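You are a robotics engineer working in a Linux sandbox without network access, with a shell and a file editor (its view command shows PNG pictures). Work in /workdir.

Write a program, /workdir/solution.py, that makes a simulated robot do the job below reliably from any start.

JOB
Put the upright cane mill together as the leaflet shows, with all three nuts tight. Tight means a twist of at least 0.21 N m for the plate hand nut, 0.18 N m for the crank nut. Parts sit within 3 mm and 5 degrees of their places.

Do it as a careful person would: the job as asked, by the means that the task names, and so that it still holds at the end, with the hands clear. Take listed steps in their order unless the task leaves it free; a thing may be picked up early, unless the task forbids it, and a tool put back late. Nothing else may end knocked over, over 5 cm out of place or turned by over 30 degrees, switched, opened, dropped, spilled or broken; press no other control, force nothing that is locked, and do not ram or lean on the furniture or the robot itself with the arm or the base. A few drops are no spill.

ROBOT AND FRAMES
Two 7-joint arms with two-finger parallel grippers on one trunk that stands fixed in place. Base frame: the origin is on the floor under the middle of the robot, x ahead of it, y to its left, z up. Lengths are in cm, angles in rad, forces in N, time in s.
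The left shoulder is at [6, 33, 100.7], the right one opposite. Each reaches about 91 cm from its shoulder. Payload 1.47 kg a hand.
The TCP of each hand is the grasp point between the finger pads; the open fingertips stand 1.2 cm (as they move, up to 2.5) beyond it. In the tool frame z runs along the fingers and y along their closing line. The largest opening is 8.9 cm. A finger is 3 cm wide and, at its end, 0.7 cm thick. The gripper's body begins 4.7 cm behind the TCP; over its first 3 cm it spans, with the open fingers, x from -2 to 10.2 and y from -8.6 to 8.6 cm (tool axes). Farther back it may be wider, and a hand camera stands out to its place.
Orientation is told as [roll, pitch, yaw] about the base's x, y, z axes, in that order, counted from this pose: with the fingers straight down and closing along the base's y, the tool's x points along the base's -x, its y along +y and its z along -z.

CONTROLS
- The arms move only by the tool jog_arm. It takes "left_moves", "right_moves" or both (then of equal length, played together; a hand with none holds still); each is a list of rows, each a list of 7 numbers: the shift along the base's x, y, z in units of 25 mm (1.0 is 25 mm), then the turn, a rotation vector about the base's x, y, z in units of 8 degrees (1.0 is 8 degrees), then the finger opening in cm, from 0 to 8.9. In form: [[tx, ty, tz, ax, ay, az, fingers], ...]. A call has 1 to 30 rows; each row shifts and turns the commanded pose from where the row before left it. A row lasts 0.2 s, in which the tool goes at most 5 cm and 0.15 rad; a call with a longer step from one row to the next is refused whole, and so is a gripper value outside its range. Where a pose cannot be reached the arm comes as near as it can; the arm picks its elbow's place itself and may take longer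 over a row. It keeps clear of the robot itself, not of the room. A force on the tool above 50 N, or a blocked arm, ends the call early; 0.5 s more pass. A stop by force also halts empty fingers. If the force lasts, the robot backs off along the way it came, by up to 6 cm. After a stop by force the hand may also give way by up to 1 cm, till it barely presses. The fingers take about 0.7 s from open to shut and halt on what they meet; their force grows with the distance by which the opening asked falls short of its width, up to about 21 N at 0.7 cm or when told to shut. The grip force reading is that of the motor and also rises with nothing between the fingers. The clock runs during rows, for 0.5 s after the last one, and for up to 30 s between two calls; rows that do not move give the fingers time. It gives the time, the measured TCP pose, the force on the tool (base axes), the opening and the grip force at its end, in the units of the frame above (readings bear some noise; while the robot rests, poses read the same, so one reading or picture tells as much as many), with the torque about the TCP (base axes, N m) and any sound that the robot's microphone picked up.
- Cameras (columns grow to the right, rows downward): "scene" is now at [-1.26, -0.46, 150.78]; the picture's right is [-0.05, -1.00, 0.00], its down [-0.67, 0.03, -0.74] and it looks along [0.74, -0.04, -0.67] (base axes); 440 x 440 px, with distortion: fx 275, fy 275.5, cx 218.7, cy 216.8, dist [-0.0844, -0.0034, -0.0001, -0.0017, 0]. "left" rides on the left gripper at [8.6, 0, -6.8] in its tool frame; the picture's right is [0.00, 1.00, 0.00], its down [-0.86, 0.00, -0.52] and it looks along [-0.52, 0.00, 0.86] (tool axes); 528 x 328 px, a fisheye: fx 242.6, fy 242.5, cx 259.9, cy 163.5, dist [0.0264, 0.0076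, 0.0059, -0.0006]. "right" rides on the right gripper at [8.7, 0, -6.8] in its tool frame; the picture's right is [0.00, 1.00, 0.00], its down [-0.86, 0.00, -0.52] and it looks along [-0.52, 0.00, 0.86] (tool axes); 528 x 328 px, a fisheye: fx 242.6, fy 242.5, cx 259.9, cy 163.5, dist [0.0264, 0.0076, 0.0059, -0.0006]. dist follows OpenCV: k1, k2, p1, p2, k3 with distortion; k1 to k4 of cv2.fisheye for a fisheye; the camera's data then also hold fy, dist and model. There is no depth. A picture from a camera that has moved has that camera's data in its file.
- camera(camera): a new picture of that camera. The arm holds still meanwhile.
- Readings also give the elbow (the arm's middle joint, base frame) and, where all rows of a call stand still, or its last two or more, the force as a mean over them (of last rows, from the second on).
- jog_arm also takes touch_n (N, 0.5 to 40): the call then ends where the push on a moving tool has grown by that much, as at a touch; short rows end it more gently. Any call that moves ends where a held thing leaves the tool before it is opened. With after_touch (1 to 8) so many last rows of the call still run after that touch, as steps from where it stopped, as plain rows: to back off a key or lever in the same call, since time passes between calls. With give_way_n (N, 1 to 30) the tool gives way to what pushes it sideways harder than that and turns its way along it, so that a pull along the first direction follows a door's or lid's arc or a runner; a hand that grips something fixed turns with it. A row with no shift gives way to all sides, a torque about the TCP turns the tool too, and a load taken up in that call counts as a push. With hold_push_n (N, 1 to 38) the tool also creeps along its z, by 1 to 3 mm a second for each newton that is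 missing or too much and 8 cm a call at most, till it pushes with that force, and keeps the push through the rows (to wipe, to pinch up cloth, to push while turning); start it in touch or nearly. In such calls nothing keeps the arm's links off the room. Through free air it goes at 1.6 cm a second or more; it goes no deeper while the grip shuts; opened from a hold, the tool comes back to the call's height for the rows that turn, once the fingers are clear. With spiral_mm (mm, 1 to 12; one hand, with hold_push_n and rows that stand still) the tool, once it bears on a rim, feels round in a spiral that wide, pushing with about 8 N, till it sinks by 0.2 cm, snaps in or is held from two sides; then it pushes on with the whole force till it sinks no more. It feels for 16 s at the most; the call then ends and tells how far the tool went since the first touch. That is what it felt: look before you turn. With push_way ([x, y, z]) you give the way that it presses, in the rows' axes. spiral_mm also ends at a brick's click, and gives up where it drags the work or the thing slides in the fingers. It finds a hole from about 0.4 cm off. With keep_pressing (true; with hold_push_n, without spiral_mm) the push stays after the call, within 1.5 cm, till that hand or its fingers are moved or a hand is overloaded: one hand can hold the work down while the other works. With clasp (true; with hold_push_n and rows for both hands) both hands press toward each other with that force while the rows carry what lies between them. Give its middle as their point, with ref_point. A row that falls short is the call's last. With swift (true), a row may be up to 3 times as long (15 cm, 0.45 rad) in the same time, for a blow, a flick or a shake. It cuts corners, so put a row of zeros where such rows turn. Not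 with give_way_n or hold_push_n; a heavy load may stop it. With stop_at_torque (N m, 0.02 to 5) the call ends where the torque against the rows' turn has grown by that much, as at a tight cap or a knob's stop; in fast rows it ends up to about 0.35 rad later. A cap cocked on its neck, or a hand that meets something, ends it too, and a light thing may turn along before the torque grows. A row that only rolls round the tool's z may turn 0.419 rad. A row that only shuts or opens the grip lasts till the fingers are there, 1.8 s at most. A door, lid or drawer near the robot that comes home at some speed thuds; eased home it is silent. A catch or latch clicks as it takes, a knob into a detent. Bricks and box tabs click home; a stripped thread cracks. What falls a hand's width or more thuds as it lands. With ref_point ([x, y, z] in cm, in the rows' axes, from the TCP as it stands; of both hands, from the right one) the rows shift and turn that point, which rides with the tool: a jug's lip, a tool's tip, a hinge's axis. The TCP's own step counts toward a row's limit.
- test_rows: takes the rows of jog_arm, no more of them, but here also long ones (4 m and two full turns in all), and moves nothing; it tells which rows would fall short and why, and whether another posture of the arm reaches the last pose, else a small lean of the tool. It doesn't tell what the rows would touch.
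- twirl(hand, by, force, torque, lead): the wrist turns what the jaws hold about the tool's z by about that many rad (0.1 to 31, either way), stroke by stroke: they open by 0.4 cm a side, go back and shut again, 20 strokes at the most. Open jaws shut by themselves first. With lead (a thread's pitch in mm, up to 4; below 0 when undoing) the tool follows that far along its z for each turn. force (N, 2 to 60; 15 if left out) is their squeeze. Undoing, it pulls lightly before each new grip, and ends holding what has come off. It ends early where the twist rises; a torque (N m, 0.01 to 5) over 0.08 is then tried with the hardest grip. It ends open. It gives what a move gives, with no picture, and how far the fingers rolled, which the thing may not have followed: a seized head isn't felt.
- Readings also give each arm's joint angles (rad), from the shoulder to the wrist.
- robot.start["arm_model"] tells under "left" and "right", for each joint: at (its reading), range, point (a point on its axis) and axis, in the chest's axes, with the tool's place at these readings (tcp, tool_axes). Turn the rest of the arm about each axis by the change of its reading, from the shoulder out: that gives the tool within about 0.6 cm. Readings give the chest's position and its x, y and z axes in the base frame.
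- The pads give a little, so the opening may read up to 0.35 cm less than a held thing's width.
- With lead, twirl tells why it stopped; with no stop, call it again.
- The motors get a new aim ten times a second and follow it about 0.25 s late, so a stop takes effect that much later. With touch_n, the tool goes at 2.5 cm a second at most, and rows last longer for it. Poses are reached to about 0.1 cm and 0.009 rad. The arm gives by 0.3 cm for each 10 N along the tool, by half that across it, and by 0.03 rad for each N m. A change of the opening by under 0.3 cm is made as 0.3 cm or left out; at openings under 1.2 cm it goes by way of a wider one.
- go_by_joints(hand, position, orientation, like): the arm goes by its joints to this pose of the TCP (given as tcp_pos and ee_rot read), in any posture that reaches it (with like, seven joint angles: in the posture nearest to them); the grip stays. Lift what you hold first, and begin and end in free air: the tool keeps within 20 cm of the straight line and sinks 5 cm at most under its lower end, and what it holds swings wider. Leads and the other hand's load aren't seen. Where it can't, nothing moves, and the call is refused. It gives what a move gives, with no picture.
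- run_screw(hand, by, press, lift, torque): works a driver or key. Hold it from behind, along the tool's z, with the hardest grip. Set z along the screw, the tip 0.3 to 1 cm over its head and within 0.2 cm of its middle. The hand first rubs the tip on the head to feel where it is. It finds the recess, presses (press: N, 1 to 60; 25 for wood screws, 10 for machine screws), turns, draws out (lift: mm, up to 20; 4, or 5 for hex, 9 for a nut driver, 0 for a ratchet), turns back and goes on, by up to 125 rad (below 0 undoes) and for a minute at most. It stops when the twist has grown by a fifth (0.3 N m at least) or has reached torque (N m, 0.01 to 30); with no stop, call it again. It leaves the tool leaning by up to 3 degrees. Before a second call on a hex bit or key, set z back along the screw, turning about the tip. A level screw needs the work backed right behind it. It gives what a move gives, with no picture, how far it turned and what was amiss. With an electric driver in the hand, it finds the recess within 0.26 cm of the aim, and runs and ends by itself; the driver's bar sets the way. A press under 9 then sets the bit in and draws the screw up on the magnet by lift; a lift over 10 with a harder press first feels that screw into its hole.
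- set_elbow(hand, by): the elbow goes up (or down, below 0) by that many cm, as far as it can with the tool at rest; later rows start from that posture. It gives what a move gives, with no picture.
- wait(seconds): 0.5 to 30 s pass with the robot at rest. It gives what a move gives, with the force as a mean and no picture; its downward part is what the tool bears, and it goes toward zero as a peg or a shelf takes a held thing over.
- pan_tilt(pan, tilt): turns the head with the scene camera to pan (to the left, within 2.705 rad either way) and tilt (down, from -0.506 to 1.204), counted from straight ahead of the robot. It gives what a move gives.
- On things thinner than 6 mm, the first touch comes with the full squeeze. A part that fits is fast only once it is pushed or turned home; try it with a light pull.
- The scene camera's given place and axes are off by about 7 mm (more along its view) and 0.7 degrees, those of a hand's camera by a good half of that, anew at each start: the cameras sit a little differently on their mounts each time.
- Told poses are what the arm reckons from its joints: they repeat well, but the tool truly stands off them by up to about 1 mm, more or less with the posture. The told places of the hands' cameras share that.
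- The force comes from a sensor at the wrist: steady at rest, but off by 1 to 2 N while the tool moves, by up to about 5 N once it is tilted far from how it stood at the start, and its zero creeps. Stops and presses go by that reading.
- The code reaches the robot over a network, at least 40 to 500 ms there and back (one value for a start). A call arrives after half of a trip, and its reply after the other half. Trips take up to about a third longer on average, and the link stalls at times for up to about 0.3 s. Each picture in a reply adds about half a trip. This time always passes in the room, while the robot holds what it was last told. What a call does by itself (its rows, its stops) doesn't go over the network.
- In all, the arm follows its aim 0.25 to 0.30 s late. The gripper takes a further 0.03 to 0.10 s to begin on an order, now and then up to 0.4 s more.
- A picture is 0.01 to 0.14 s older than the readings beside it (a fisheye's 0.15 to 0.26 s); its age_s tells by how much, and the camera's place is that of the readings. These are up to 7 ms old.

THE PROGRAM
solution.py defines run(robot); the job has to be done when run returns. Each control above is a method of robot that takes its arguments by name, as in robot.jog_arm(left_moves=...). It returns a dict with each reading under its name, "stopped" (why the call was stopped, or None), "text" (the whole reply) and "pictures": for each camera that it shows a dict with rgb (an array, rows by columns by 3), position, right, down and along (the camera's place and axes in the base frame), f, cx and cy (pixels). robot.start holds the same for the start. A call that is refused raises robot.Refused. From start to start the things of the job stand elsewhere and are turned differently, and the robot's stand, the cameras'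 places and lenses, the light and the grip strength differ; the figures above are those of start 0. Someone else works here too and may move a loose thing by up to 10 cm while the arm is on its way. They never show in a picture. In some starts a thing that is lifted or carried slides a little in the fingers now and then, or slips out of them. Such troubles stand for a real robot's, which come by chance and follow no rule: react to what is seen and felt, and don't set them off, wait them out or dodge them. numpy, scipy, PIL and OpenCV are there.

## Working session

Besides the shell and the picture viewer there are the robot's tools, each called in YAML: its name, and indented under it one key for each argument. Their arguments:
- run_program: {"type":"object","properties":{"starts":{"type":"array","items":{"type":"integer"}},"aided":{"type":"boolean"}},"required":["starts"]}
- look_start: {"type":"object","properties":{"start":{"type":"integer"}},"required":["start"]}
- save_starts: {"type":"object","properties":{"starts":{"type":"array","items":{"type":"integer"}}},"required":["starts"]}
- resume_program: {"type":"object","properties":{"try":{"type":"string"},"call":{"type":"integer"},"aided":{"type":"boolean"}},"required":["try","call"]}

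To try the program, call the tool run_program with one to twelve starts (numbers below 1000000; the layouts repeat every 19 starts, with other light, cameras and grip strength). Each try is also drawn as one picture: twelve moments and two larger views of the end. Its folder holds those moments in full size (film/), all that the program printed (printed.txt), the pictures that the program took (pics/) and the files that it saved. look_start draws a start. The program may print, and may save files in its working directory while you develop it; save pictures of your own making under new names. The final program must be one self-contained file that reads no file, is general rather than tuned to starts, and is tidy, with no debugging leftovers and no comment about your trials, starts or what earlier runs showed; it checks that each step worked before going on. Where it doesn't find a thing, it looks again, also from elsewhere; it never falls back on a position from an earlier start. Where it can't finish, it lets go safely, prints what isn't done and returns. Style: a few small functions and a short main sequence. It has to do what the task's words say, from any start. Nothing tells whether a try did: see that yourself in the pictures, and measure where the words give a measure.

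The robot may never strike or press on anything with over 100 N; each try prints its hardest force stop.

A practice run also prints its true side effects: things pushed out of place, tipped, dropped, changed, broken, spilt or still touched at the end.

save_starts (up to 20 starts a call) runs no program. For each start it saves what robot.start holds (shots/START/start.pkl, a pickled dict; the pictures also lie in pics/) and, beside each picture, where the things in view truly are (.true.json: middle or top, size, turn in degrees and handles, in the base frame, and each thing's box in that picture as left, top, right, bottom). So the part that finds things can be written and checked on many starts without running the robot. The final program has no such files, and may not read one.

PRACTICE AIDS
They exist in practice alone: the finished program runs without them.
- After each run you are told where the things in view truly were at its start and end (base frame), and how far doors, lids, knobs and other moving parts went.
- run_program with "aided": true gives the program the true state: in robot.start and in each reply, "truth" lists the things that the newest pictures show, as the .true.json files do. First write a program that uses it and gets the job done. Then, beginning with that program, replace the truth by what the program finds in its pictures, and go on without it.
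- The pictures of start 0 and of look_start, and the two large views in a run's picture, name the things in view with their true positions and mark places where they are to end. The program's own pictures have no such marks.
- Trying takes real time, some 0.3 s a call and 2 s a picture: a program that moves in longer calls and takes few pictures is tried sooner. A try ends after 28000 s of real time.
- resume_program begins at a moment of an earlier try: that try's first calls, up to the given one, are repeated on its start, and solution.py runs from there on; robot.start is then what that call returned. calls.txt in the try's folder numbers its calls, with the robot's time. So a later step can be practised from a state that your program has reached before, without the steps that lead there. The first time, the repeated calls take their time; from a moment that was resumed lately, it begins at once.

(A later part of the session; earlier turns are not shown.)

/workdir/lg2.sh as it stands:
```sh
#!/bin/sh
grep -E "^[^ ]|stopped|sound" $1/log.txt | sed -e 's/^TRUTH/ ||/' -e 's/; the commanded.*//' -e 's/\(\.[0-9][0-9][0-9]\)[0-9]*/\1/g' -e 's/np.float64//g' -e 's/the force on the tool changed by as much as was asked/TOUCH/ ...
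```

```bash
cd /workdir; for s in 35 37; do echo == $s; awk '/^grasp/{p=1} p{print} /^held|^TROUBLE/{p=0}' runs/017_start$s/log.txt | sed -e 's/\] \[[^]]*\] F/] F/' -e 's/ T\[[^]]*\]//' -e 's/; the commanded.*//' -e 's/\(\.[0-9][0-9]\)[0-9]*/\1/g' | grep -v -E "^TROUBLE|camera" | cut -c1-150; done
```

```text
== 35
grasp bush [ 54.84 -35.46  76.2    0.  ] 0.0 [-0.28  0.    4.06]
  #50 jog r t94.1 [54.39 -35.43 81.88] F[-0.1 0.1 0.2] w0.0 g22.6  stopped in row 7 (right hand): the held thing left the tool
grasp bush [ 53.52 -21.11  76.2    0.  ] 0.0 [-0.28  0.    4.06]
  #63 jog r t117.3 [53.09 -21.09 82.53] F[-0.1 0.4 -0.7] w2.65 g28.4 
  #64 jog r t118.9 [57.2 -21.07 82.43] F[-0.2 0.3 -0.4] w2.65 g27.9 
  #65 jog r t121.5 [57.18 -2.98 82.4] F[0.0 0.4 -0.4] w2.65 g28.0 
  #66 jog r t122.9 [57.15 -3.0 83.46] F[0.4 0.3 -0.4] w2.65 g27.9 
  #67 jog r t125.1 [70.17 -2.99 83.46] F[-0.1 0.2 -0.2] w2.65 g27.9 
held bush [70.59 -2.99 81.61] [ 0.03 -0.02] 0.0 0.02 1.0
grasp bush [ 57.58 -28.4   76.2    0.  ] 0.0 [-0.24  0.    4.07]
  #84 jog r t160.4 [57.14 -28.33 82.46] F[-0.1 -0.1 0.2] w0.0 g22.6  stopped in row 7 (right hand): the held thing left the tool
grasp bush [ 63.37 -23.95  76.2    0.  ] 0.0 [-0.28  0.    4.06]
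  #97 jog r t183.0 [62.93 -23.97 82.58] F[-0.3 0.3 -0.5] w2.55 g28.2 
  #98 jog r t184.6 [57.17 -24.03 82.55] F[-0.1 0.3 -0.7] w2.55 g28.1 
  #99 jog r t187.0 [57.15 -6.73 82.56] F[-0.4 0.4 -0.7] w2.55 g27.7 
  #100 jog r t188.4 [57.18 -6.79 83.47] F[-0.3 0.6 -0.6] w2.55 g28.0 
  #101 jog r t190.4 [66.98 -6.84 83.41] F[-0.6 0.6 -0.5] w2.55 g27.5 
held bush [67.41 -6.85 81.56] [ 0.26 -0.05] 0.0 0.01 1.0
grasp bush [ 64.38 -30.81  76.2    0.  ] 90.0 [-0.28  0.    4.1 ]
  #124 jog r t240.1 [64.4 -31.24 82.6] F[-0.7 -0.5 0.3] w2.69 g27.9 
  #125 jog r t241.9 [57.58 -31.2 82.56] F[-0.5 -0.7 0.3] w2.69 g27.6 
  #126 jog r t245.5 [57.11 0.87 82.6] F[-0.5 -0.1 -0.2] w2.69 g27.4 
  #127 jog r t246.9 [57.14 0.88 83.5] F[-0.3 0.0 -0.6] w2.69 g27.9 
  #128 jog r t248.9 [67.0 0.85 83.44] F[-0.3 -0.1 -0.4] w2.69 g27.7 
held bush [67.44  0.84 81.55] [-0.05 -0.05] 0.0 0.03 1.0
grasp cane guide [70.98 14.13 82.51 -0.61] -0.61 [-1.88  0.    7.55]
  #145 jog l t282.4 [70.16 14.14 86.31] F[0.0 0.0 -0.1] w1.29 g27.4 
  #146 jog l t284.6 [56.77 14.12 86.31] F[-0.1 -0.1 0.0] w1.29 g27.6 
  #147 jog l t287.0 [56.8 -3.01 86.31] F[0.1 -0.2 0.1] w1.29 g27.6 
  #148 jog l t288.4 [56.81 -3.0 87.19] F[-0.2 0.0 0.0] w1.29 g27.4 
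  #149 jog l t290.4 [65.91 -3.03 87.14] F[0.0 0.0 0.0] w1.29 g27.9 
held cane guide [66.76 -3.03 87.2 ] [ 0.02 -0.06] -0.4 0.05 0.79
grasp roller [71.   37.47 82.81 -0.  ] 0.0 [-3.13  0.   11.2 ]
wanted 89.96 -0.20
  #198 jog l t371.7 [70.18 37.48 90.07] F[0.0 0.0 -2.5] w0.99 g27.7 
  #199 jog l t373.9 [56.7 37.52 90.03] F[0.2 0.1 -2.3] w0.99 g28.2 
  #200 jog l t377.9 [56.72 -3.02 90.0] F[-0.1 -0.1 -2.3] w0.99 g27.8 
  #201 jog l t379.6 [56.74 -3.0 97.16] F[0.1 -0.2 -2.2] w0.99 g28.2 
  #202 jog l t381.8 [69.75 -2.88 97.12] F[0.0 0.3 -2.3] w0.99 g28.2 
held roller [70.64 -2.85 94.02] [-0.09 -0.11] -0.0 0.05 0.43
grasp roller [71.   28.94 82.81  0.  ] 0.0 [-3.16  0.   11.15]
wanted -258.40 -13.90
  #229 jog l t426.5 [70.17 28.93 90.01] F[0.1 0.0 -2.3] w0.99 g27.6 
  #230 jog l t428.7 [56.78 29.09 89.95] F[0.2 0.0 -2.1] w0.99 g28.4 
  #231 jog l t432.3 [56.79 -6.61 89.98] F[0.1 0.1 -2.2] w0.99 g27.6 
  #232 jog l t433.7 [56.75 -6.65 91.93] F[0.0 -0.1 -1.9] w0.99 g27.7 
  #233 jog l t435.7 [66.63 -6.65 91.96] F[0.0 0.0 -2.1] w0.99 g27.7 
held roller [67.48 -6.86 88.9 ] [-0.08 -0.05] -0.0 0.01 0.48
grasp roller [71.   20.48 82.81 -0.  ] 0.0 [-3.16  0.   11.2 ]
wanted 261.59 -8.55
  #260 jog l t479.5 [70.16 20.52 90.12] F[-0.2 0.0 -2.3] w0.99 g28.6 
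  #261 jog l t481.7 [56.75 20.49 90.07] F[0.0 0.0 -2.2] w0.99 g27.8 
  #262 jog l t483.9 [56.81 5.05 90.06] F[-0.1 0.3 0.2] w0.0 g22.9  stopped in row 7 (left hand): the held thing left the tool
== 37
grasp bush [ 54.39 -15.11  76.16   0.  ] 0.0 [-0.25  0.    4.  ]
  #50 jog r t98.5 [54.0 -15.19 82.47] F[0.0 0.1 -0.5] w2.59 g27.7 
  #51 jog r t100.3 [57.17 -15.2 82.44] F[0.3 0.2 -0.6] w2.59 g27.4 
  #52 jog r t102.6 [57.11 -2.97 82.41] F[0.0 0.1 -0.5] w2.59 g27.6 
  #53 jog r t104.0 [57.21 -3.05 83.36] F[0.0 0.3 -0.5] w2.59 g27.8 
  #54 jog r t106.3 [70.19 -3.1 83.29] F[-0.1 0.2 -0.4] w2.59 g27.9 
held bush [70.65 -3.08 81.51] [ 0.   -0.04] 0.0 0.02 1.0
grasp bush [ 52.57 -22.66  76.16   0.  ] 0.0 [-0.25  0.    3.98]
  #74 jog r t146.6 [52.14 -22.7 82.37] F[-0.2 0.2 -0.5] w2.59 g27.4 
  #75 jog r t148.3 [57.16 -22.63 82.3] F[-0.3 0.6 -0.6] w2.59 g28.6 
  #76 jog r t150.8 [57.1 -6.84 82.24] F[-0.1 0.4 -0.5] w2.59 g27.9 
  #77 jog r t152.2 [57.21 -6.88 83.36] F[0.1 0.1 0.2] w2.59 g28.1 
  #78 jog r t153.7 [64.01 -6.93 83.26] F[0.1 0.4 0.3] w0.0 g20.4  stopped in row 4 (right hand): the held thing left the tool
grasp bush [ 59.24 -16.73  76.16   0.  ] 0.0 [-0.21  0.    4.01]
  #91 jog r t179.0 [58.77 -16.72 82.46] F[0.2 0.0 -0.4] w2.59 g27.6 
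  #92 jog r t180.5 [57.06 -16.68 82.43] F[0.2 0.2 -0.4] w2.59 g27.7 
  #93 jog r t182.7 [57.09 -6.86 82.4] F[0.1 0.4 -0.4] w2.59 g28.4 
  #94 jog r t184.2 [57.08 -6.87 83.32] F[0.1 0.1 -0.6] w2.59 g27.6 
  #95 jog r t186.3 [66.89 -6.95 83.31] F[0.0 0.2 -0.4] w2.59 g27.7 
held bush [67.38 -6.96 81.53] [-0.03  0.  ] 0.0 0.03 1.0
grasp bush [ 74.73 -23.5   76.16   0.  ] 20.0 [-0.29  0.    4.08]
  #112 jog r t219.8 [74.29 -23.6 82.54] F[0.3 0.0 -0.5] w2.66 g28.1 
  #113 jog r t222.0 [57.23 -23.5 82.57] F[0.5 0.1 0.2] w0.0 g22.1  stopped in row 8 (right hand): the held thing left the tool
grasp bush [ 52.89 -23.26  76.16   0.  ] 0.0 [-0.29  0.    4.09]
  #136 jog r t264.4 [52.45 -23.19 82.56] F[0.2 0.3 -0.3] w2.59 g27.7 
  #137 jog r t266.1 [57.25 -23.2 82.59] F[0.2 0.2 -0.1] w2.59 g28.2 
  #138 jog r t269.2 [57.11 0.89 82.54] F[0.2 0.6 -0.3] w2.59 g28.4 
  #139 jog r t270.7 [57.17 0.82 83.4] F[-0.1 0.4 -0.4] w2.59 g28.4 
  #140 jog r t272.8 [66.95 0.83 83.33] F[0.0 0.3 -0.4] w2.59 g27.8 
held bush [67.38  0.83 81.46] [-0.05 -0.01] 0.0 0.03 1.0
grasp cane guide [70.94 14.19 82.52  0.34] 0.33 [-1.89  0.    7.52]
  #157 jog l t307.3 [70.13 14.19 86.27] F[-0.6 -0.2 -0.2] w1.3 g27.9 
  #158 jog l t309.6 [56.83 14.12 86.22] F[-0.4 -0.4 -0.1] w1.3 g27.8 
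  #159 jog l t312.0 [56.8 -3.07 86.22] F[-0.6 -0.4 0.1] w1.3 g27.9 
  #160 jog l t313.5 [56.79 -3.01 87.18] F[-0.7 -0.4 -0.2] w1.3 g27.6 
  #161 jog l t315.6 [65.96 -3.02 87.19] F[-0.6 -0.2 0.1] w1.3 g28.6 
held cane guide [66.74 -3.   87.28] [ 0.05 -0.01] -1.0 0.04 0.79
grasp roller [70.99 37.56 82.82 -0.  ] 0.0 [-3.24  0.   11.19]
wanted 90.07 0.00
  #186 jog l t363.9 [70.19 37.56 90.12] F[-0.7 -0.4 -2.5] w1.01 g27.6 
  #187 jog l t366.1 [56.8 37.59 90.09] F[-0.6 -0.3 -2.6] w1.01 g28.0 
  #188 jog l t370.2 [56.8 -2.92 90.07] F[-0.7 -0.2 -2.3] w1.01 g27.6 
  #189 jog l t372.1 [56.83 -2.9 97.31] F[-0.4 -0.3 -2.4] w1.01 g27.9 
  #190 jog l t374.4 [69.79 -2.91 97.29] F[-0.5 0.1 -2.7] w1.01 g27.9 
held roller [70.6  -2.91 94.17] [-0.04  0.02] 0.0 0.02 0.42
grasp roller [71.01 29.02 82.82 -0.  ] 0.0 [-3.25  0.   11.21]
wanted -236.77 7.54
  #220 jog l t428.7 [70.17 29.0 89.01] F[-0.4 -0.3 -0.4] w0.0 g22.7  stopped in row 6 (left hand): the held thing left the tool
grasp roller [71.03 29.01 82.82 -0.  ] 0.0 [-3.24  0.   11.24]
wanted -236.96 6.20
  #242 jog l t466.7 [70.16 29.03 90.2] F[-0.6 -0.4 -2.3] w1.01 g28.0 
  #243 jog l t469.0 [56.74 29.02 90.16] F[-0.4 -0.3 -2.4] w1.01 g27.6 
  #244 jog l t472.7 [56.82 -6.89 90.18] F[-0.6 -0.4 -2.4] w1.01 g28.0 
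  #245 jog l t474.2 [56.8 -6.9 92.16] F[-0.7 -0.2 -2.4] w1.01 g27.7 
  #246 jog l t476.3 [66.6 -6.86 92.1] F[-0.8 -0.8 -2.3] w1.01 g27.7 
held roller [67.37 -6.75 88.93] [-0.06 -0.02] 0.0 -0.01 0.45
grasp roller [70.98 20.51 82.82  0.  ] 0.0 [-3.17  0.   11.18]
wanted 280.66 -14.98
  #273 jog l t523.1 [70.19 20.46 90.11] F[-0.7 -0.3 -2.3] w1.01 g27.8 
  #274 jog l t525.4 [56.74 20.49 90.1] F[-0.4 -0.5 -2.5] w1.01 g28.1 
  #275 jog l t528.2 [56.76 1.11 90.12] F[-0.5 -0.5 -2.2] w1.01 g27.7 
  #276 jog l t529.7 [56.78 1.13 92.02] F[-0.5 -0.2 -2.4] w1.01 g27.7 
  #277 jog l t531.8 [66.63 1.09 92.03] F[-0.8 -0.1 -2.7] w1.01 g28.6 
held roller [67.46  0.84 88.94] [-0.09  0.04] -0.0 0.02 0.5
```

```bash
cd /workdir && ls && cat build.sh && cat src/1_head.py src/2_vision.py
```

```text
__pycache__
build.sh
camlib.py
dev
kin.py
lg.sh
lg2.sh
m.png
m2.png
mont.py
o.txt
pics
runs
shots
solution.py
src
start0
summ.py
#!/bin/sh
cd /workdir; cat src/*.py dev/devtail.py dev/exp.py > solution.py; python3 -m py_compile solution.py
"""Assemble the upright cane mill in the leaflet's order.

Lengths are in cm and angles in degrees. A place is [x, y, z, yaw] in the base frame.
"""
import itertools
from collections import namedtuple

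import cv2
import numpy as np
from scipy.ndimage import maximum_filter, median_filter
from scipy.optimize import least_squares
from scipy.spatial.transform import Rotation

# The mill, counted from the mouth of the driving roller's socket; x points away from the spout.
SOCKETS = np.array([[0, 0, 0], [-3.214, -3.83, 0], [-3.214, 3.83, 0]])
STUDS = np.array([[-0.6, 7.82, 0], [-0.6, -7.82, 0]])
GUIDE_SOCKET = np.array([-3.9, 0, 0])
BASE_HEIGHT, PLATE_TOP, JOURNAL_TOP, STUD_TOP, CRANK_TOP, SHAFT_TOP = 3.4, 9.0, 10.1, 10.6, 12.6, 13.8
RIB, KNOB, TOOTH = np.array([-3.5, 0, 0]), np.array([7.6, 0, 4.2]), 360 / 14

# A part is located by its upper face, height above its foot. It is held at hold above its foot, across its width.
Part = namedtuple("Part", "name height hold width tilt bore")
BUSH = Part("bush", 2.2, 1.6, 2.64, 10, 0.5)
SLEEVE = Part("spacer sleeve", 8.0, 6.2, 2.2, 20, 0.445)
HAND_NUT = Part("plate hand nut", 1.9, 1.0, 3.0, 20, 0.41)
CRANK_NUT = Part("crank nut", 1.7, 0.9, 2.66, 20, 0.31)
GUIDE = Part("cane guide", 7.8, 5.4, 1.3, 20, None)
ROLLER = Part("roller", 8.5, 9.3, 1.0, 20, None)
PLATE = Part("top plate", 1.0, 1.75, 1.0, 20, None)
CRANK = Part("crank", 1.2, 0.7, 2.4, 20, None)
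RINGS = BUSH, SLEEVE, HAND_NUT, CRANK_NUT

UP = np.array([0.0, 0.0, 1.0])
FINGERTIP = np.array([0.0, 0.0, 2.45])
WIDE = 8.9


class Trouble(Exception):
    """A step did not work."""


def turn(degrees, axis="z"):
    return Rotation.from_euler(axis, degrees, degrees=True).as_matrix()


def attitude(heading, tilt):
    """Tool axes with the camera on the side of the heading and the fingers leaning that way."""
    return turn(heading + 180) @ turn(tilt, "y") @ np.diag([-1.0, 1.0, -1.0])


def on(place, offset):
    """Points given in a thing's own axes, in the base frame."""
    return place[:3] + np.asarray(offset, float) @ turn(place[3]).T


def bearing(vector):
    return np.degrees(np.arctan2(vector[1], vector[0]))


def wrap(angle, period=360):
    return (angle + period / 2) % period - period / 2


def apart(a, b):
    return np.linalg.norm(np.asarray(a)[..., :2] - np.asarray(b)[..., :2], axis=-1)


# ---------------------------------------------------------------- seeing

class View:
    """A hand camera's picture; mount is the camera's shift and turn from its told pose."""

    def __init__(self, picture, mount):
        self.picture, self.rgb = picture, picture["rgb"].astype(np.float32)
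        self.mounted(mount)

    def mounted(self, mount):
        told = Rotation.from_matrix(np.column_stack([self.picture[k] for k in ("right", "down", "along")]))
        self.eye = self.picture["position"] + told.apply(mount[:3])
        self.axes = (told * Rotation.from_rotvec(mount[3:])).as_matrix()
        return self

    def pixel(self, points):
        p = self.picture
        q = (np.asarray(points, float) - self.eye) @ self.axes
        off = np.hypot(q[..., 0], q[..., 1]) + 1e-12
        angle = np.arctan2(off, q[..., 2])
        bent = angle * np.polyval([*p["dist"][::-1], 1], angle ** 2)
        return q[..., :2] * (bent / off)[..., None] * [p["f"], p["fy"]] + [p["cx"], p["cy"]]

    def colour(self, points):
        uv = self.pixel(points).astype(np.float32)
        grid = uv if uv.ndim == 3 else uv.reshape(1, -1, 2)
        rgb = cv2.remap(self.rgb, grid, None, cv2.INTER_CUBIC)
        return np.clip(rgb, 0, 255).reshape(*uv.shape[:-1], 3)

    def at_height(self, point, z):
        """Where the line of sight through a point meets a level."""
        ray = point[:3] - self.eye
        return self.eye + ray * (z - self.eye[2]) / ray[2]


def circle(radius, centres=((0, 0, 0),), hole=True, count=48):
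    """An outline: edge points and, for each, the way to its brighter side."""
    angles = np.arange(count) * 2 * np.pi / count
    out = np.column_stack([np.cos(angles), np.sin(angles), 0 * angles])
    return np.hstack([[c + radius * out, out if hole else -out] for c in centres])


def polygon(corners, hole=False):
    """The outline of a polygon whose corners run anticlockwise."""
    corners = np.array([[*c, 0] for c in corners], float)
    edges = []
    for a, b in zip(corners, np.roll(corners, -1, 0)):
        length = np.linalg.norm(b - a)
        inward = np.cross(UP, b - a) / length
        edges += [(a + s * (b - a), -inward if hole else inward) for s in np.linspace(0.2, 0.8, 4 + int(3 * length))]
    return np.array(edges).transpose(1, 0, 2)


CASTING = circle(0.95, SOCKETS)
GEAR = circle(2.17, hole=False, count=84)
GUIDE_TOP = polygon([(-0.67, -0.65), (0.42, -0.65), (0.78, 0), (0.42, 0.65), (-0.67, 0.65)])
CRANK_ARM = polygon([(0, -1.22), (6, -0.95), (6, 0.95), (0, 1.22)])
CRANK_ARM = CRANK_ARM[:, abs(CRANK_ARM[1, :, 1]) > 0.5]
CRANK_HOLE = polygon([(-0.43, -0.43), (0.43, -0.43), (0.43, 0.43), (-0.43, 0.43)], hole=True)
OUTLINES = {PLATE: CASTING, ROLLER: GEAR, GUIDE: GUIDE_TOP, CRANK: np.hstack([CRANK_ARM, CRANK_HOLE, CRANK_HOLE])}

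Fit = namedtuple("Fit", "place swell quality")


def edge_offsets(view, points, normals, reach, any_edge=False):
    """How far along each normal the edge lies, and whether there is a clear one."""
    steps = np.arange(-reach, reach + 0.01, 0.02)
    light = (view.colour(points[:, None] + normals[:, None] * steps[:, None]) / 255) ** 2
    slope = cv2.GaussianBlur(np.diff(light, axis=1), (9, 1), 2)
    slope = np.linalg.norm(slope if any_edge else slope.clip(0), axis=2)
    peak = slope.max(1)
    weight = np.clip(slope - 0.6 * peak[:, None], 0, None)
    offsets = weight @ (steps[:-1] + 0.01) / (weight.sum(1) + 1e-12)
    clear = (peak > 0.12 * np.percentile(peak, 75)) & (peak > 0.012 * light.max((1, 2)) + 1e-4)
    return offsets, clear & (abs(offsets) < 0.85 * reach)


def fit(view, outline, place, reach=0.35):
    """Slide and turn a level outline onto the edges in the picture."""
    place, swell = np.array([*place, 0.0][:4], float), 0.0
    for span in (reach, min(reach, 0.28), min(reach, 0.22)):
        arms, normals = outline @ turn(place[3]).T
        offsets, clear = edge_offsets(view, place[:3] + arms + swell * normals, normals, span)
        model = np.column_stack([normals[:, :2], np.cross(arms, normals)[:, 2], np.ones(len(arms))])
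        weight = clear * 1.0
        for scale in (0.3, 0.15, 0.08, 0.05, 0.04, 0.04):
            step = np.linalg.lstsq(model * weight[:, None], offsets * weight, rcond=1e-3)[0]
            miss = offsets - model @ step
            weight = clear / (1 + (miss / scale) ** 2)
        place += [step[0], step[1], 0, np.degrees(step[2])]
        swell += step[3]
    return Fit(place, swell, np.mean(clear & (abs(miss) < 0.06)))


def level_grid(centre, half):
    steps = np.arange(-half, half, 0.1)
    return np.stack(np.meshgrid(steps, steps, [0.0], indexing="ij"), -1)[:, :, 0] + centre[:3]


def spots(view, centre, half, core, rim, bright=False):
    """Points on a level that are darker (or brighter) than all round at the distance rim; best first."""
    grid = level_grid(centre, half)
    rgb = view.colour(grid)
    image = -np.log(rgb.min(2) + 15) if bright else np.log(rgb[..., 0] + 15)
    smooth = cv2.GaussianBlur(image, (0, 0), 1.2)
    around = [np.roll(smooth, np.rint(10 * p[:2]).astype(int), (0, 1)) for p in circle(rim, count=12)[0]]
    score = np.sort(around, axis=0)[1 + bright] - cv2.GaussianBlur(image, (0, 0), 4 * core)
    peaks = (score == maximum_filter(score, 15)) & (score > 0.18)
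    return grid[peaks][np.argsort(-score[peaks])][:60]


def is_red(rgb):
    return (rgb[..., 0] > 1.25 * rgb[..., 1]) & (rgb[..., 0] - rgb[..., 1] > 2 * (rgb[..., 1] - rgb[..., 2]))


def colour_round(view, centre, radius):
    return np.median(view.colour(centre[:3] + circle(radius)[0]), axis=0)


def rim_seen(view, radius, centre, slack):
    """The share of a ring's rim, on the side away from the camera, that lies where it should."""
    points, normals = circle(radius, [centre[:3]])
    far = np.argsort(normals @ (view.eye - centre[:3]))[:24]
    offsets, clear = edge_offsets(view, points[far], normals[far], 0.45, any_edge=True)
    return np.mean(clear & (abs(offsets) < slack))


def find_rings(view, centre, half):
    """Bushes, sleeves and nuts that stand on the table round a point of it, as (part, place)."""
    found = []
    for point in spots(view, centre + 2 * UP, half, 0.4, 0.95):
        red, green, blue = face = colour_round(view, point, 0.95)
        alike = np.linalg.norm(view.colour(point + circle(2.1)[0]) - face, axis=1) < 18 + 0.12 * red
        if alike.mean() > 0.1 or not 0.6 * red < green < 1.25 * red:
            continue
        guesses = []
        for ring in (BUSH, CRANK_NUT) if red > 175 or blue < 0.6 * red else (SLEEVE, HAND_NUT):
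            bore = fit(view, circle(ring.bore), view.at_height(point, centre[2] + ring.height))
            if bore.quality > 0.6 and abs(bore.swell) < 0.12 and rim_seen(view, ring.width / 2, bore.place, 0.17) > 0.6:
                guesses.append((abs(bore.swell), ring, bore.place))
        found += [guess[1:] for guess in sorted(guesses)[:1]]
    return found


def find_casting(view, z, base):
    """The base or the top plate, by its three sockets; their spacing tells its height."""
    found = spots(view, np.array([*view.eye[:2], z]), 32, 0.9, 1.45)
    found = [fit(view, circle(0.95), p, 0.5) for p in found if is_red(colour_round(view, p, 1.45))]
    found = [complex(*f.place[:2]) for f in found if f.quality > 0.6 and abs(f.swell) < 0.25]
    pattern = SOCKETS[:, 0] + 1j * SOCKETS[:, 1]
    for trio in itertools.permutations(found, 3):
        scale, origin = np.polyfit(pattern, trio, 1)
        if not 0.75 < abs(scale) < 1.3 or abs(scale * pattern + origin - trio).max() > 0.2:
            continue
        rear = view.eye + (np.array([origin.real, origin.imag, z]) - view.eye) / abs(scale)
        place = np.array([*rear, np.degrees(np.angle(scale))])
        corners = view.colour(on(place, [[-5, 8, 0], [-5, -8, 0], [-6.3, 3, 0], [-6.3, -3, 0]]))
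        if (is_red(corners).sum() >= 3) == base:
            return place
    return None


def find_crank(view, centre, half):
    """The crank's square hole, with the yaw of its arm, as a list of one (part, place) or none."""
    for point in spots(view, centre + CRANK.height * UP, half, 0.4, 0.85):
        arms = {yaw: view.colour(on([*point, yaw], CRANK_ARM[0] * 0.7)) for yaw in range(-180, 180, 4)}
        yaw = max(arms, key=lambda yaw: arms[yaw].min(1).mean())
        crank = fit(view, OUTLINES[CRANK], [*point, yaw])
        steel = arms[yaw].min(1) > 0.7 * arms[yaw].max(1) + 10
        if crank.quality > 0.55 and abs(crank.swell) < 0.2 and steel.mean() > 0.8:
            return [(CRANK, crank.place)]
    return []


def find_steel(view, part, centre, half):
    """Rollers, by their gears, or the guide, by its top, on the level of a point; best first."""
    core, rim, yaws, least = (2.5, 3.2, [0], 0.4) if part is ROLLER else (0.7, 1.5, range(-180, 180, 30), 0.7)
    found = [max((fit(view, OUTLINES[part], [*p, yaw]) for yaw in yaws), key=lambda f: f.quality)
             for p in spots(view, centre, half, core, rim, bright=True)[:12]]
    return [f.place for f in sorted(found, key=lambda f: -f.quality) if f.quality > least and abs(f.swell) < 0.12]


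def tooth_yaw(view, gear):
    """The direction of one of a gear's teeth."""
    points, out = circle(2.42, [gear[:3]], count=168)
    rgb = view.colour(points)
    teeth = np.linalg.norm(rgb - median_filter(rgb, (13, 1), mode="wrap"), axis=1)
    return np.degrees(np.angle(teeth @ (out[:, 0] + 1j * out[:, 1]) ** 14)) / 14
```

```bash
cd /workdir && cat src/3_hand.py src/4_handling.py
```

```text
# ---------------------------------------------------------------- moving

class Hand:
    """One arm, steered by a point that rides with the tool: the fingertips or a held part's foot."""

    def __init__(self, robot, name):
        self.robot, self.name, self.reply = robot, name, robot.start
        self.side = 1 if name == "left" else -1
        self.mount, self.base = np.zeros(6), None
        self.rider, self.opening, self.taken_from = FINGERTIP, WIDE, None
        self.heading, self.tilt = 0.0, 0.0
        self.aim, self.aim_is_sure = self.pose(), True

    def read(self, key):
        return np.array(self.reply[f"{self.name}_{key}"], float)

    def pose(self):
        return self.read("tcp_pos"), Rotation.from_euler("xyz", self.read("ee_rot")).as_matrix() @ attitude(180, 0)

    def point(self):
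        tcp, axes = self.pose()
        return tcp + axes @ self.rider

    def steer_by(self, point):
        tcp, axes = self.pose()
        self.rider = (point[:3] - tcp) @ axes

    def mill(self, offset, z=0.0):
        """A point given in the mill's axes, as this arm reckons it."""
        return on(self.base, offset) + z * UP

    def table(self, point):
        return np.array([*point[:2], self.base[2] - BASE_HEIGHT])

    def jog(self, rows, **options):
        """Play rows and keep track of the commanded pose; tells why they were cut short, if so."""
        for first in range(0, len(rows), 30):
            chunk = [[float(v) for v in row] for row in rows[first:first + 30]]
            self.reply = self.robot.jog_arm(**{f"{self.name}_moves": chunk}, **options)
            if self.reply["stopped"]:
                break
        (aim, aim_axes), (tcp, axes) = self.aim, self.pose()
        twist = Rotation.from_matrix(axes @ aim_axes.T).as_rotvec()
        sure = not self.reply["stopped"] and "hold_push_n" not in options and np.linalg.norm(tcp - aim) < 0.4
        share = 0.15 if sure and self.aim_is_sure else 1.0
        self.aim = aim + share * (tcp - aim), Rotation.from_rotvec(share * twist).as_matrix() @ aim_axes
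        self.aim_is_sure = sure
        return self.reply["stopped"]

    def still(self, count):
        return [[0, 0, 0, 0, 0, 0, self.opening]] * count

    def move(self, point=None, heading=None, tilt=None, step=3.0, swing=8.0, **options):
        """Take the steered point straight to a place while the tool turns about it."""
        tcp, axes = self.aim
        start = np.array([*(tcp + axes @ self.rider), self.heading, self.tilt])
        goal = np.array([*(start if point is None else point)[:3], self.heading if heading is None else heading,
                         self.tilt if tilt is None else tilt])
        way = goal - start
        count = int(max(np.linalg.norm(way[:3]) / step, np.linalg.norm(way[3:]) / swing)) + 1
        rows = []
        for stage in np.linspace(start, goal, count + 1):
            next_axes = attitude(*stage[3:])
            next_tcp = stage[:3] - next_axes @ self.rider
            twist = Rotation.from_matrix(next_axes @ axes.T).as_rotvec(degrees=True)
            rows.append([*(next_tcp - tcp) / 2.5, *twist / 8, self.opening])
            tcp, axes = next_tcp, next_axes
        self.aim, self.heading, self.tilt = (tcp, axes), goal[3], goal[4]
        stopped = self.jog(rows + self.still(1), **options)
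        if stopped and way[3:].any():
            middle = (start[3] + goal[3]) / 2
            self.heading = middle + wrap(bearing(self.aim[1][:, 1]) + 90 - middle)
            self.tilt = np.degrees(np.arcsin(self.aim[1][2, 0])) if way[4] else self.tilt
        return stopped

    def go(self, point=None, heading=None, tilt=None, **options):
        """A move through free air."""
        if self.move(point, heading, tilt, **options):
            raise Trouble(f"the {self.name} hand was stopped: {self.reply['stopped']}")
        if point is not None and np.linalg.norm(self.point() - point[:3]) > 0.8:
            raise Trouble(f"the {self.name} hand fell short of its aim")

    def rise(self, z, **options):
        point = self.aim[0] + self.aim[1] @ self.rider
        if point[2] < z - 0.2:
            self.go([*point[:2], z], **options)

    def travel(self, point, heading, tilt):
        """Go to a point by way of a level above the mill."""
        level = max(point[2], self.base[2] + SHAFT_TOP + 5)
        self.rise(level)
        self.go([*point[:2], level], heading, tilt)
        if point[2] < level:
            self.go(point)

    def grip(self, opening):
        self.opening = opening
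        self.jog(self.still(3))
        return float(self.read("width"))

    def release(self):
        self.grip(min(WIDE, float(self.read("width")) + 0.9))
        self.rider, self.taken_from = FINGERTIP, None

    def look(self):
        return View(self.robot.camera(camera=self.name)["pictures"][self.name], self.mount)

    def unfold(self):
        """Go by the joints to the parking place, with the wrist in the middle of its range."""
        self.heading, self.tilt = 0.0, 31.0
        position = [50.0, 28.0 * self.side, 102.0]
        self.reply = self.robot.go_by_joints(hand=self.name, position=position, like=[0, 0.2, 0, 2, 0, 0.5, 0],
                                             orientation=[0.0, float(np.radians(self.tilt)), np.pi])
        self.aim = np.array(position), attitude(self.heading, self.tilt)

    def park(self):
        self.rise(97)
        self.go([52, 28 * self.side, 100], 0, 31)

    def reaches(self, tips, heading, tilt):
        along = attitude(heading, tilt)[:, 2]
        wrist = tips - 27.15 * along - [6, 33 * self.side, 100.7]
        return np.hypot(wrist @ along, np.linalg.norm(np.cross(wrist, along)) - 7.6) < 63.5


def find_base(hand):
    for x, y in (55, -5), (60, -15), (60, 5), (48, -10):
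        hand.go([x, y, 98])
        base = find_casting(hand.look(), 77, True)
        if base is not None:
            return base
    raise Trouble("the mill's base is not to be seen")


def calibrate(hand, base):
    """Find how the camera sits on the hand, and where the base is, from views all round it."""
    sights = []
    for x, y, heading, tilt in [(-5, 0, 0, 45), (-3, 10, 0, 20), (-3, -7, 0, 20), (-7, 0, 50, 20), (-9, 0, -10, 5),
                                (-3, 3, -70, 20), (-5, 4, -120, 10), (-7, 0, -160, -25)]:
        hand.go(on(base, [x, y * hand.side, STUD_TOP + 3]), heading * hand.side, tilt)
        view = hand.look()
        seen = find_casting(view, base[2], True)
        for socket in SOCKETS if seen is not None else []:
            hole = fit(view, circle(0.94), on(seen, socket))
            if hole.quality > 0.8:
                sights.append((view, socket, view.pixel(hole.place[:3])))
    hand.go(on(base, [-12, 8 * hand.side, 20]), 0, 20)
    hand.park()

    def misses(guess):
        seen = [view.mounted(guess[4:]).pixel(on(guess[:4], socket)) - pixel for view, socket, pixel in sights]
        return np.concatenate([*seen, guess[4:7] * 0.4, guess[7:] * 25])

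    best = least_squares(misses, [*base, *hand.mount], loss="soft_l1", f_scale=0.4, x_scale="jac")
    if len(sights) < 15 or np.std(best.fun) > 0.8:
        raise Trouble(f"the {hand.name} camera could not be calibrated on the base")
    hand.mount, hand.base = best.x[4:], best.x[:4]


def posts(hand, things):
    """Points on the sides of the mill and of the loose things, which the gripper has to miss."""
    rounds = [(hand.mill(stud, STUD_TOP + 0.4), 1.6) for stud in STUDS]
    rounds += [(hand.mill(socket, JOURNAL_TOP), 2.8) for socket in SOCKETS] + [(hand.mill(SHAFT_TOP * UP), 1)]
    rounds += [(hand.mill([x, y, 0]), 1.3) for x in (-5.4, -1.5, 2.2) for y in (-8.8, -4.4, 0, 4.4, 8.8)]
    for part, place in things:
        tops = on(place, [[0, 0, 0], [3.5, 0, 0], KNOB]) if part is CRANK else [place[:3]]
        rounds += [(top, part.width / 2) for top in tops]
    return np.vstack([circle(radius, [top - depth * UP for depth in np.arange(0, top[2] - hand.table(top)[2])],
                             count=12)[0] for top, radius in rounds])


def clearance(tips, heading, tilt, opening, points):
    """The least gap between the points and the fingers, their links, the gripper's body and the camera."""
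    x, y, z = ((points - tips) @ attitude(heading, tilt)).T
    half = opening / 2
    blocks = [(-1.5, 1.5, half + 0.7, 0), (-1.5, 1.5, half + 1.35, 1), (-1, 1, half + 3.2, 4.8), (-1, 1, half + 5, 6.2),
              (-3, 3, 5.3, 7), (0, 11, 1.3, 9), (-5.9, 0, 1.7, 10.8)]
    return min(np.max([back - x, x - front, abs(y) - side, z + low], axis=0).min() for back, front, side, low in blocks)


# ---------------------------------------------------------------- handling parts

LOOKOUTS = [(-18, 21), (-5, 28), (-24, 33), (1, 14), (1, 41), (-20, 2), (-12, 47), (-2, 0)]


def survey(hand, finder, wanted, least=1):
    """What the finder sees from the lookouts, visited one by one till the wanted part is among it."""
    things = []
    for count, (x, y) in enumerate(LOOKOUTS, 1):
        hand.opening = WIDE
        hand.travel(hand.mill([x, y * hand.side, 20]), 0, 31)
        things += [new for new in finder(hand, hand.look()) if all(apart(new[1], old[1]) > 1.5 for old in things)]
        if count >= least and any(part is wanted for part, _ in things):
            log("survey", [(k.name[-5:], p[:2].round(1).tolist()) for k, p in things])
            return things
    raise Trouble(f"no {wanted.name} is to be seen")


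def small_parts(hand, view):
    found = find_rings(view, hand.table(view.eye), 26) + find_crank(view, hand.table(view.eye), 26)
    return [(part, place) for part, place in found if apart(hand.mill([*SOCKETS, *STUDS]), place).min() > 4.5]


def steel_parts(hand, view):
    below = hand.table(view.eye)
    return [(part, place) for part, z in ((ROLLER, 8.8), (GUIDE, 8.5))
            for place in find_steel(view, part, below + z * UP, 24) if apart(hand.base, place) > 11]


def plates(hand, view):
    z = hand.table(view.eye)[2] + PLATE.height
    place = find_casting(view, z, False)
    return [] if place is None else [(PLATE, np.array([*view.at_height(place, z), place[3]]))]


def best_heading(hand, tips, tilt, opening, points, headings=range(-90, 91, 10)):
    """The worth and the heading of the grasp that leaves most room round the gripper."""
    return max([(min(clearance(tips, heading, tilt, opening, points), 1.5) - abs(heading) / 400, heading)
                for heading in headings if hand.reaches(tips, heading, tilt)] + [(-9, 0)])


def grasp(hand, part, place, offset=(0, 0, 0)):
    """Take a part whose upper face is at a place; from then on the hand is steered by its foot."""
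    hand.go(on(place, offset) + (part.hold - part.height) * UP, step=0.6)
    if not -0.4 < hand.grip(0) - part.width < 0.2:
        raise Trouble(f"the {part.name} is not between the fingers")
    hand.steer_by(place[:3] - part.height * UP)
    hand.rider[1] = (place[:3] - on(place, offset)) @ hand.pose()[1][:, 1]
    hand.taken_from = hand.point(), hand.heading
    log("grasp", part.name, place, hand.heading, hand.rider)


def take_ring(hand, ring):
    """Take the one of these rings that is easiest to get at; gives the points of what stands round."""
    things = survey(hand, small_parts, ring, 2)
    hand.opening = ring.width + 1.2
    choices = []
    for part, place in things:
        if part is ring:
            points = posts(hand, [thing for thing in things if thing[1] is not place])
            tips = place[:3] + (ring.hold - ring.height) * UP
            choices.append((*best_heading(hand, tips, ring.tilt, hand.opening, points), place, points))
    worth, heading, place, points = max(choices, key=lambda choice: choice[0])
    log("choice", worth, heading)
    hand.travel(place[:3] + 2 * UP, heading, ring.tilt)
    for part, seen in find_rings(hand.look(), hand.table(place), 9):
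        if part is ring and apart(seen, place) < 0.8:
            grasp(hand, ring, seen)
            return points
    raise Trouble(f"the {ring.name} is no longer where it was")


def look_closer(hand, part, place, heading, height):
    """A part's exact place, seen from straight above."""
    hand.travel(on([*place[:3], heading], [-4.9, 0, height]), heading, part.tilt)
    seen = fit(hand.look(), OUTLINES[part], place, 0.5)
    log("closer", part.name, seen)
    if seen.quality < 0.45 or abs(seen.swell) > 0.1:
        raise Trouble(f"the {part.name} is no longer where it was")
    return seen.place


def carry(hand, part, mouth, heading, points):
    """Bring the held part low along the front of the mill, and from there over a point of it."""
    front = hand.mill([-13, 0, 0])[0]
    hang = (FINGERTIP - hand.rider) @ attitude(0, hand.tilt).T
    for goal in [front, hand.point()[1], hand.heading], [front, mouth[1], heading]:
        way = np.linspace([*hand.point()[:2], hand.heading], goal, 25)
        for z in hand.table(mouth)[2] + np.arange(4.5, 20):
            if all(clearance(on([x, y, z, yaw], hang), yaw, hand.tilt, part.width, points) > 1
                   and (apart(points[points[:, 2] > z - 1], (x, y)) > 3).all() for x, y, yaw in way):
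                break
        hand.rise(z, step=0.8)
        hand.go([*goal[:2], hand.point()[2]], goal[2])
    hand.rise(mouth[2] + 2)
    hand.go([*mouth[:2], hand.point()[2]])


def held_place(hand, part, yaw):
    """Where the held part's upper face is seen; yaw is what it should be."""
    face = hand.point() + part.height * UP
    seen = fit(hand.look(), circle(part.bore) if part.bore else OUTLINES[part], [*face, yaw], 0.5)
    log("held", part.name, face, ((seen.place[:3] - face) @ turn(hand.heading))[:2], round(seen.place[3] - yaw, 1), round(seen.swell, 2), round(seen.quality, 2)); truth(hand.robot, part.name, face)
    return seen.place


def sits(hand, part, seat, yaw=0):
    """Whether the part is seen with its foot at a point of the mill."""
    view, face = hand.look(), np.array([*(seat + part.height * UP), hand.base[3] + yaw])
    if part in RINGS:
        share = rim_seen(view, part.width / 2, face, 0.22)
    elif part is PLATE:
        share = np.mean([rim_seen(view, 0.95, socket, 0.22) for socket in on(face, SOCKETS)])
    else:
        seen = fit(view, OUTLINES[part], face)
        share = (seen.quality + 0.15) * (apart(seen.place, face) < 0.3 and abs(seen.swell) < 0.1)
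    log("sits", part.name, round(share, 2)); truth(hand.robot, part.name, face)
    return share > 0.5


def push_home(hand, part, seat, depth):
    """Lower the held part's foot from depth above its seat, feeling round for the way where it hangs."""
    hand.go(seat + (depth + 1.2) * UP, step=1)
    goal = seat - 0.2 * UP
    for _ in range(4):
        hand.move(goal, step=0.15, touch_n=3)
        log("touch", hand.point() - seat)
        if hand.read("width") < part.width - 0.45:
            raise Trouble(f"the {part.name} slipped out of the fingers")
        if hand.point()[2] < seat[2] + 0.3:
            return
        sits(hand, part, seat)
        hand.jog(hand.still(3), hold_push_n=8, spiral_mm=3, push_way=[0, 0, -1])
        log("spiral", hand.point() - seat)
        goal[:2] = hand.point()[:2]
    raise Trouble(f"the {part.name} does not go home")


def leave(hand, part, seat):
    hand.release()
    hand.rise(seat[2] + max(part.height, part.hold) + 2, step=1)
    if not sits(hand, part, seat):
        log(f"!!! the {part.name} is not seen in its seat")


def put_back(hand):
    """Return what the hand holds to where it was taken from, and get clear."""
    if hand.taken_from and hand.read("width") > 0.5:
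        foot, heading = hand.taken_from
        hand.travel(foot + 4 * UP, heading, hand.tilt)
        hand.move(foot - 0.3 * UP, step=0.15, touch_n=3)
    hand.release()
    hand.rise(hand.base[2] + SHAFT_TOP + 5)
```

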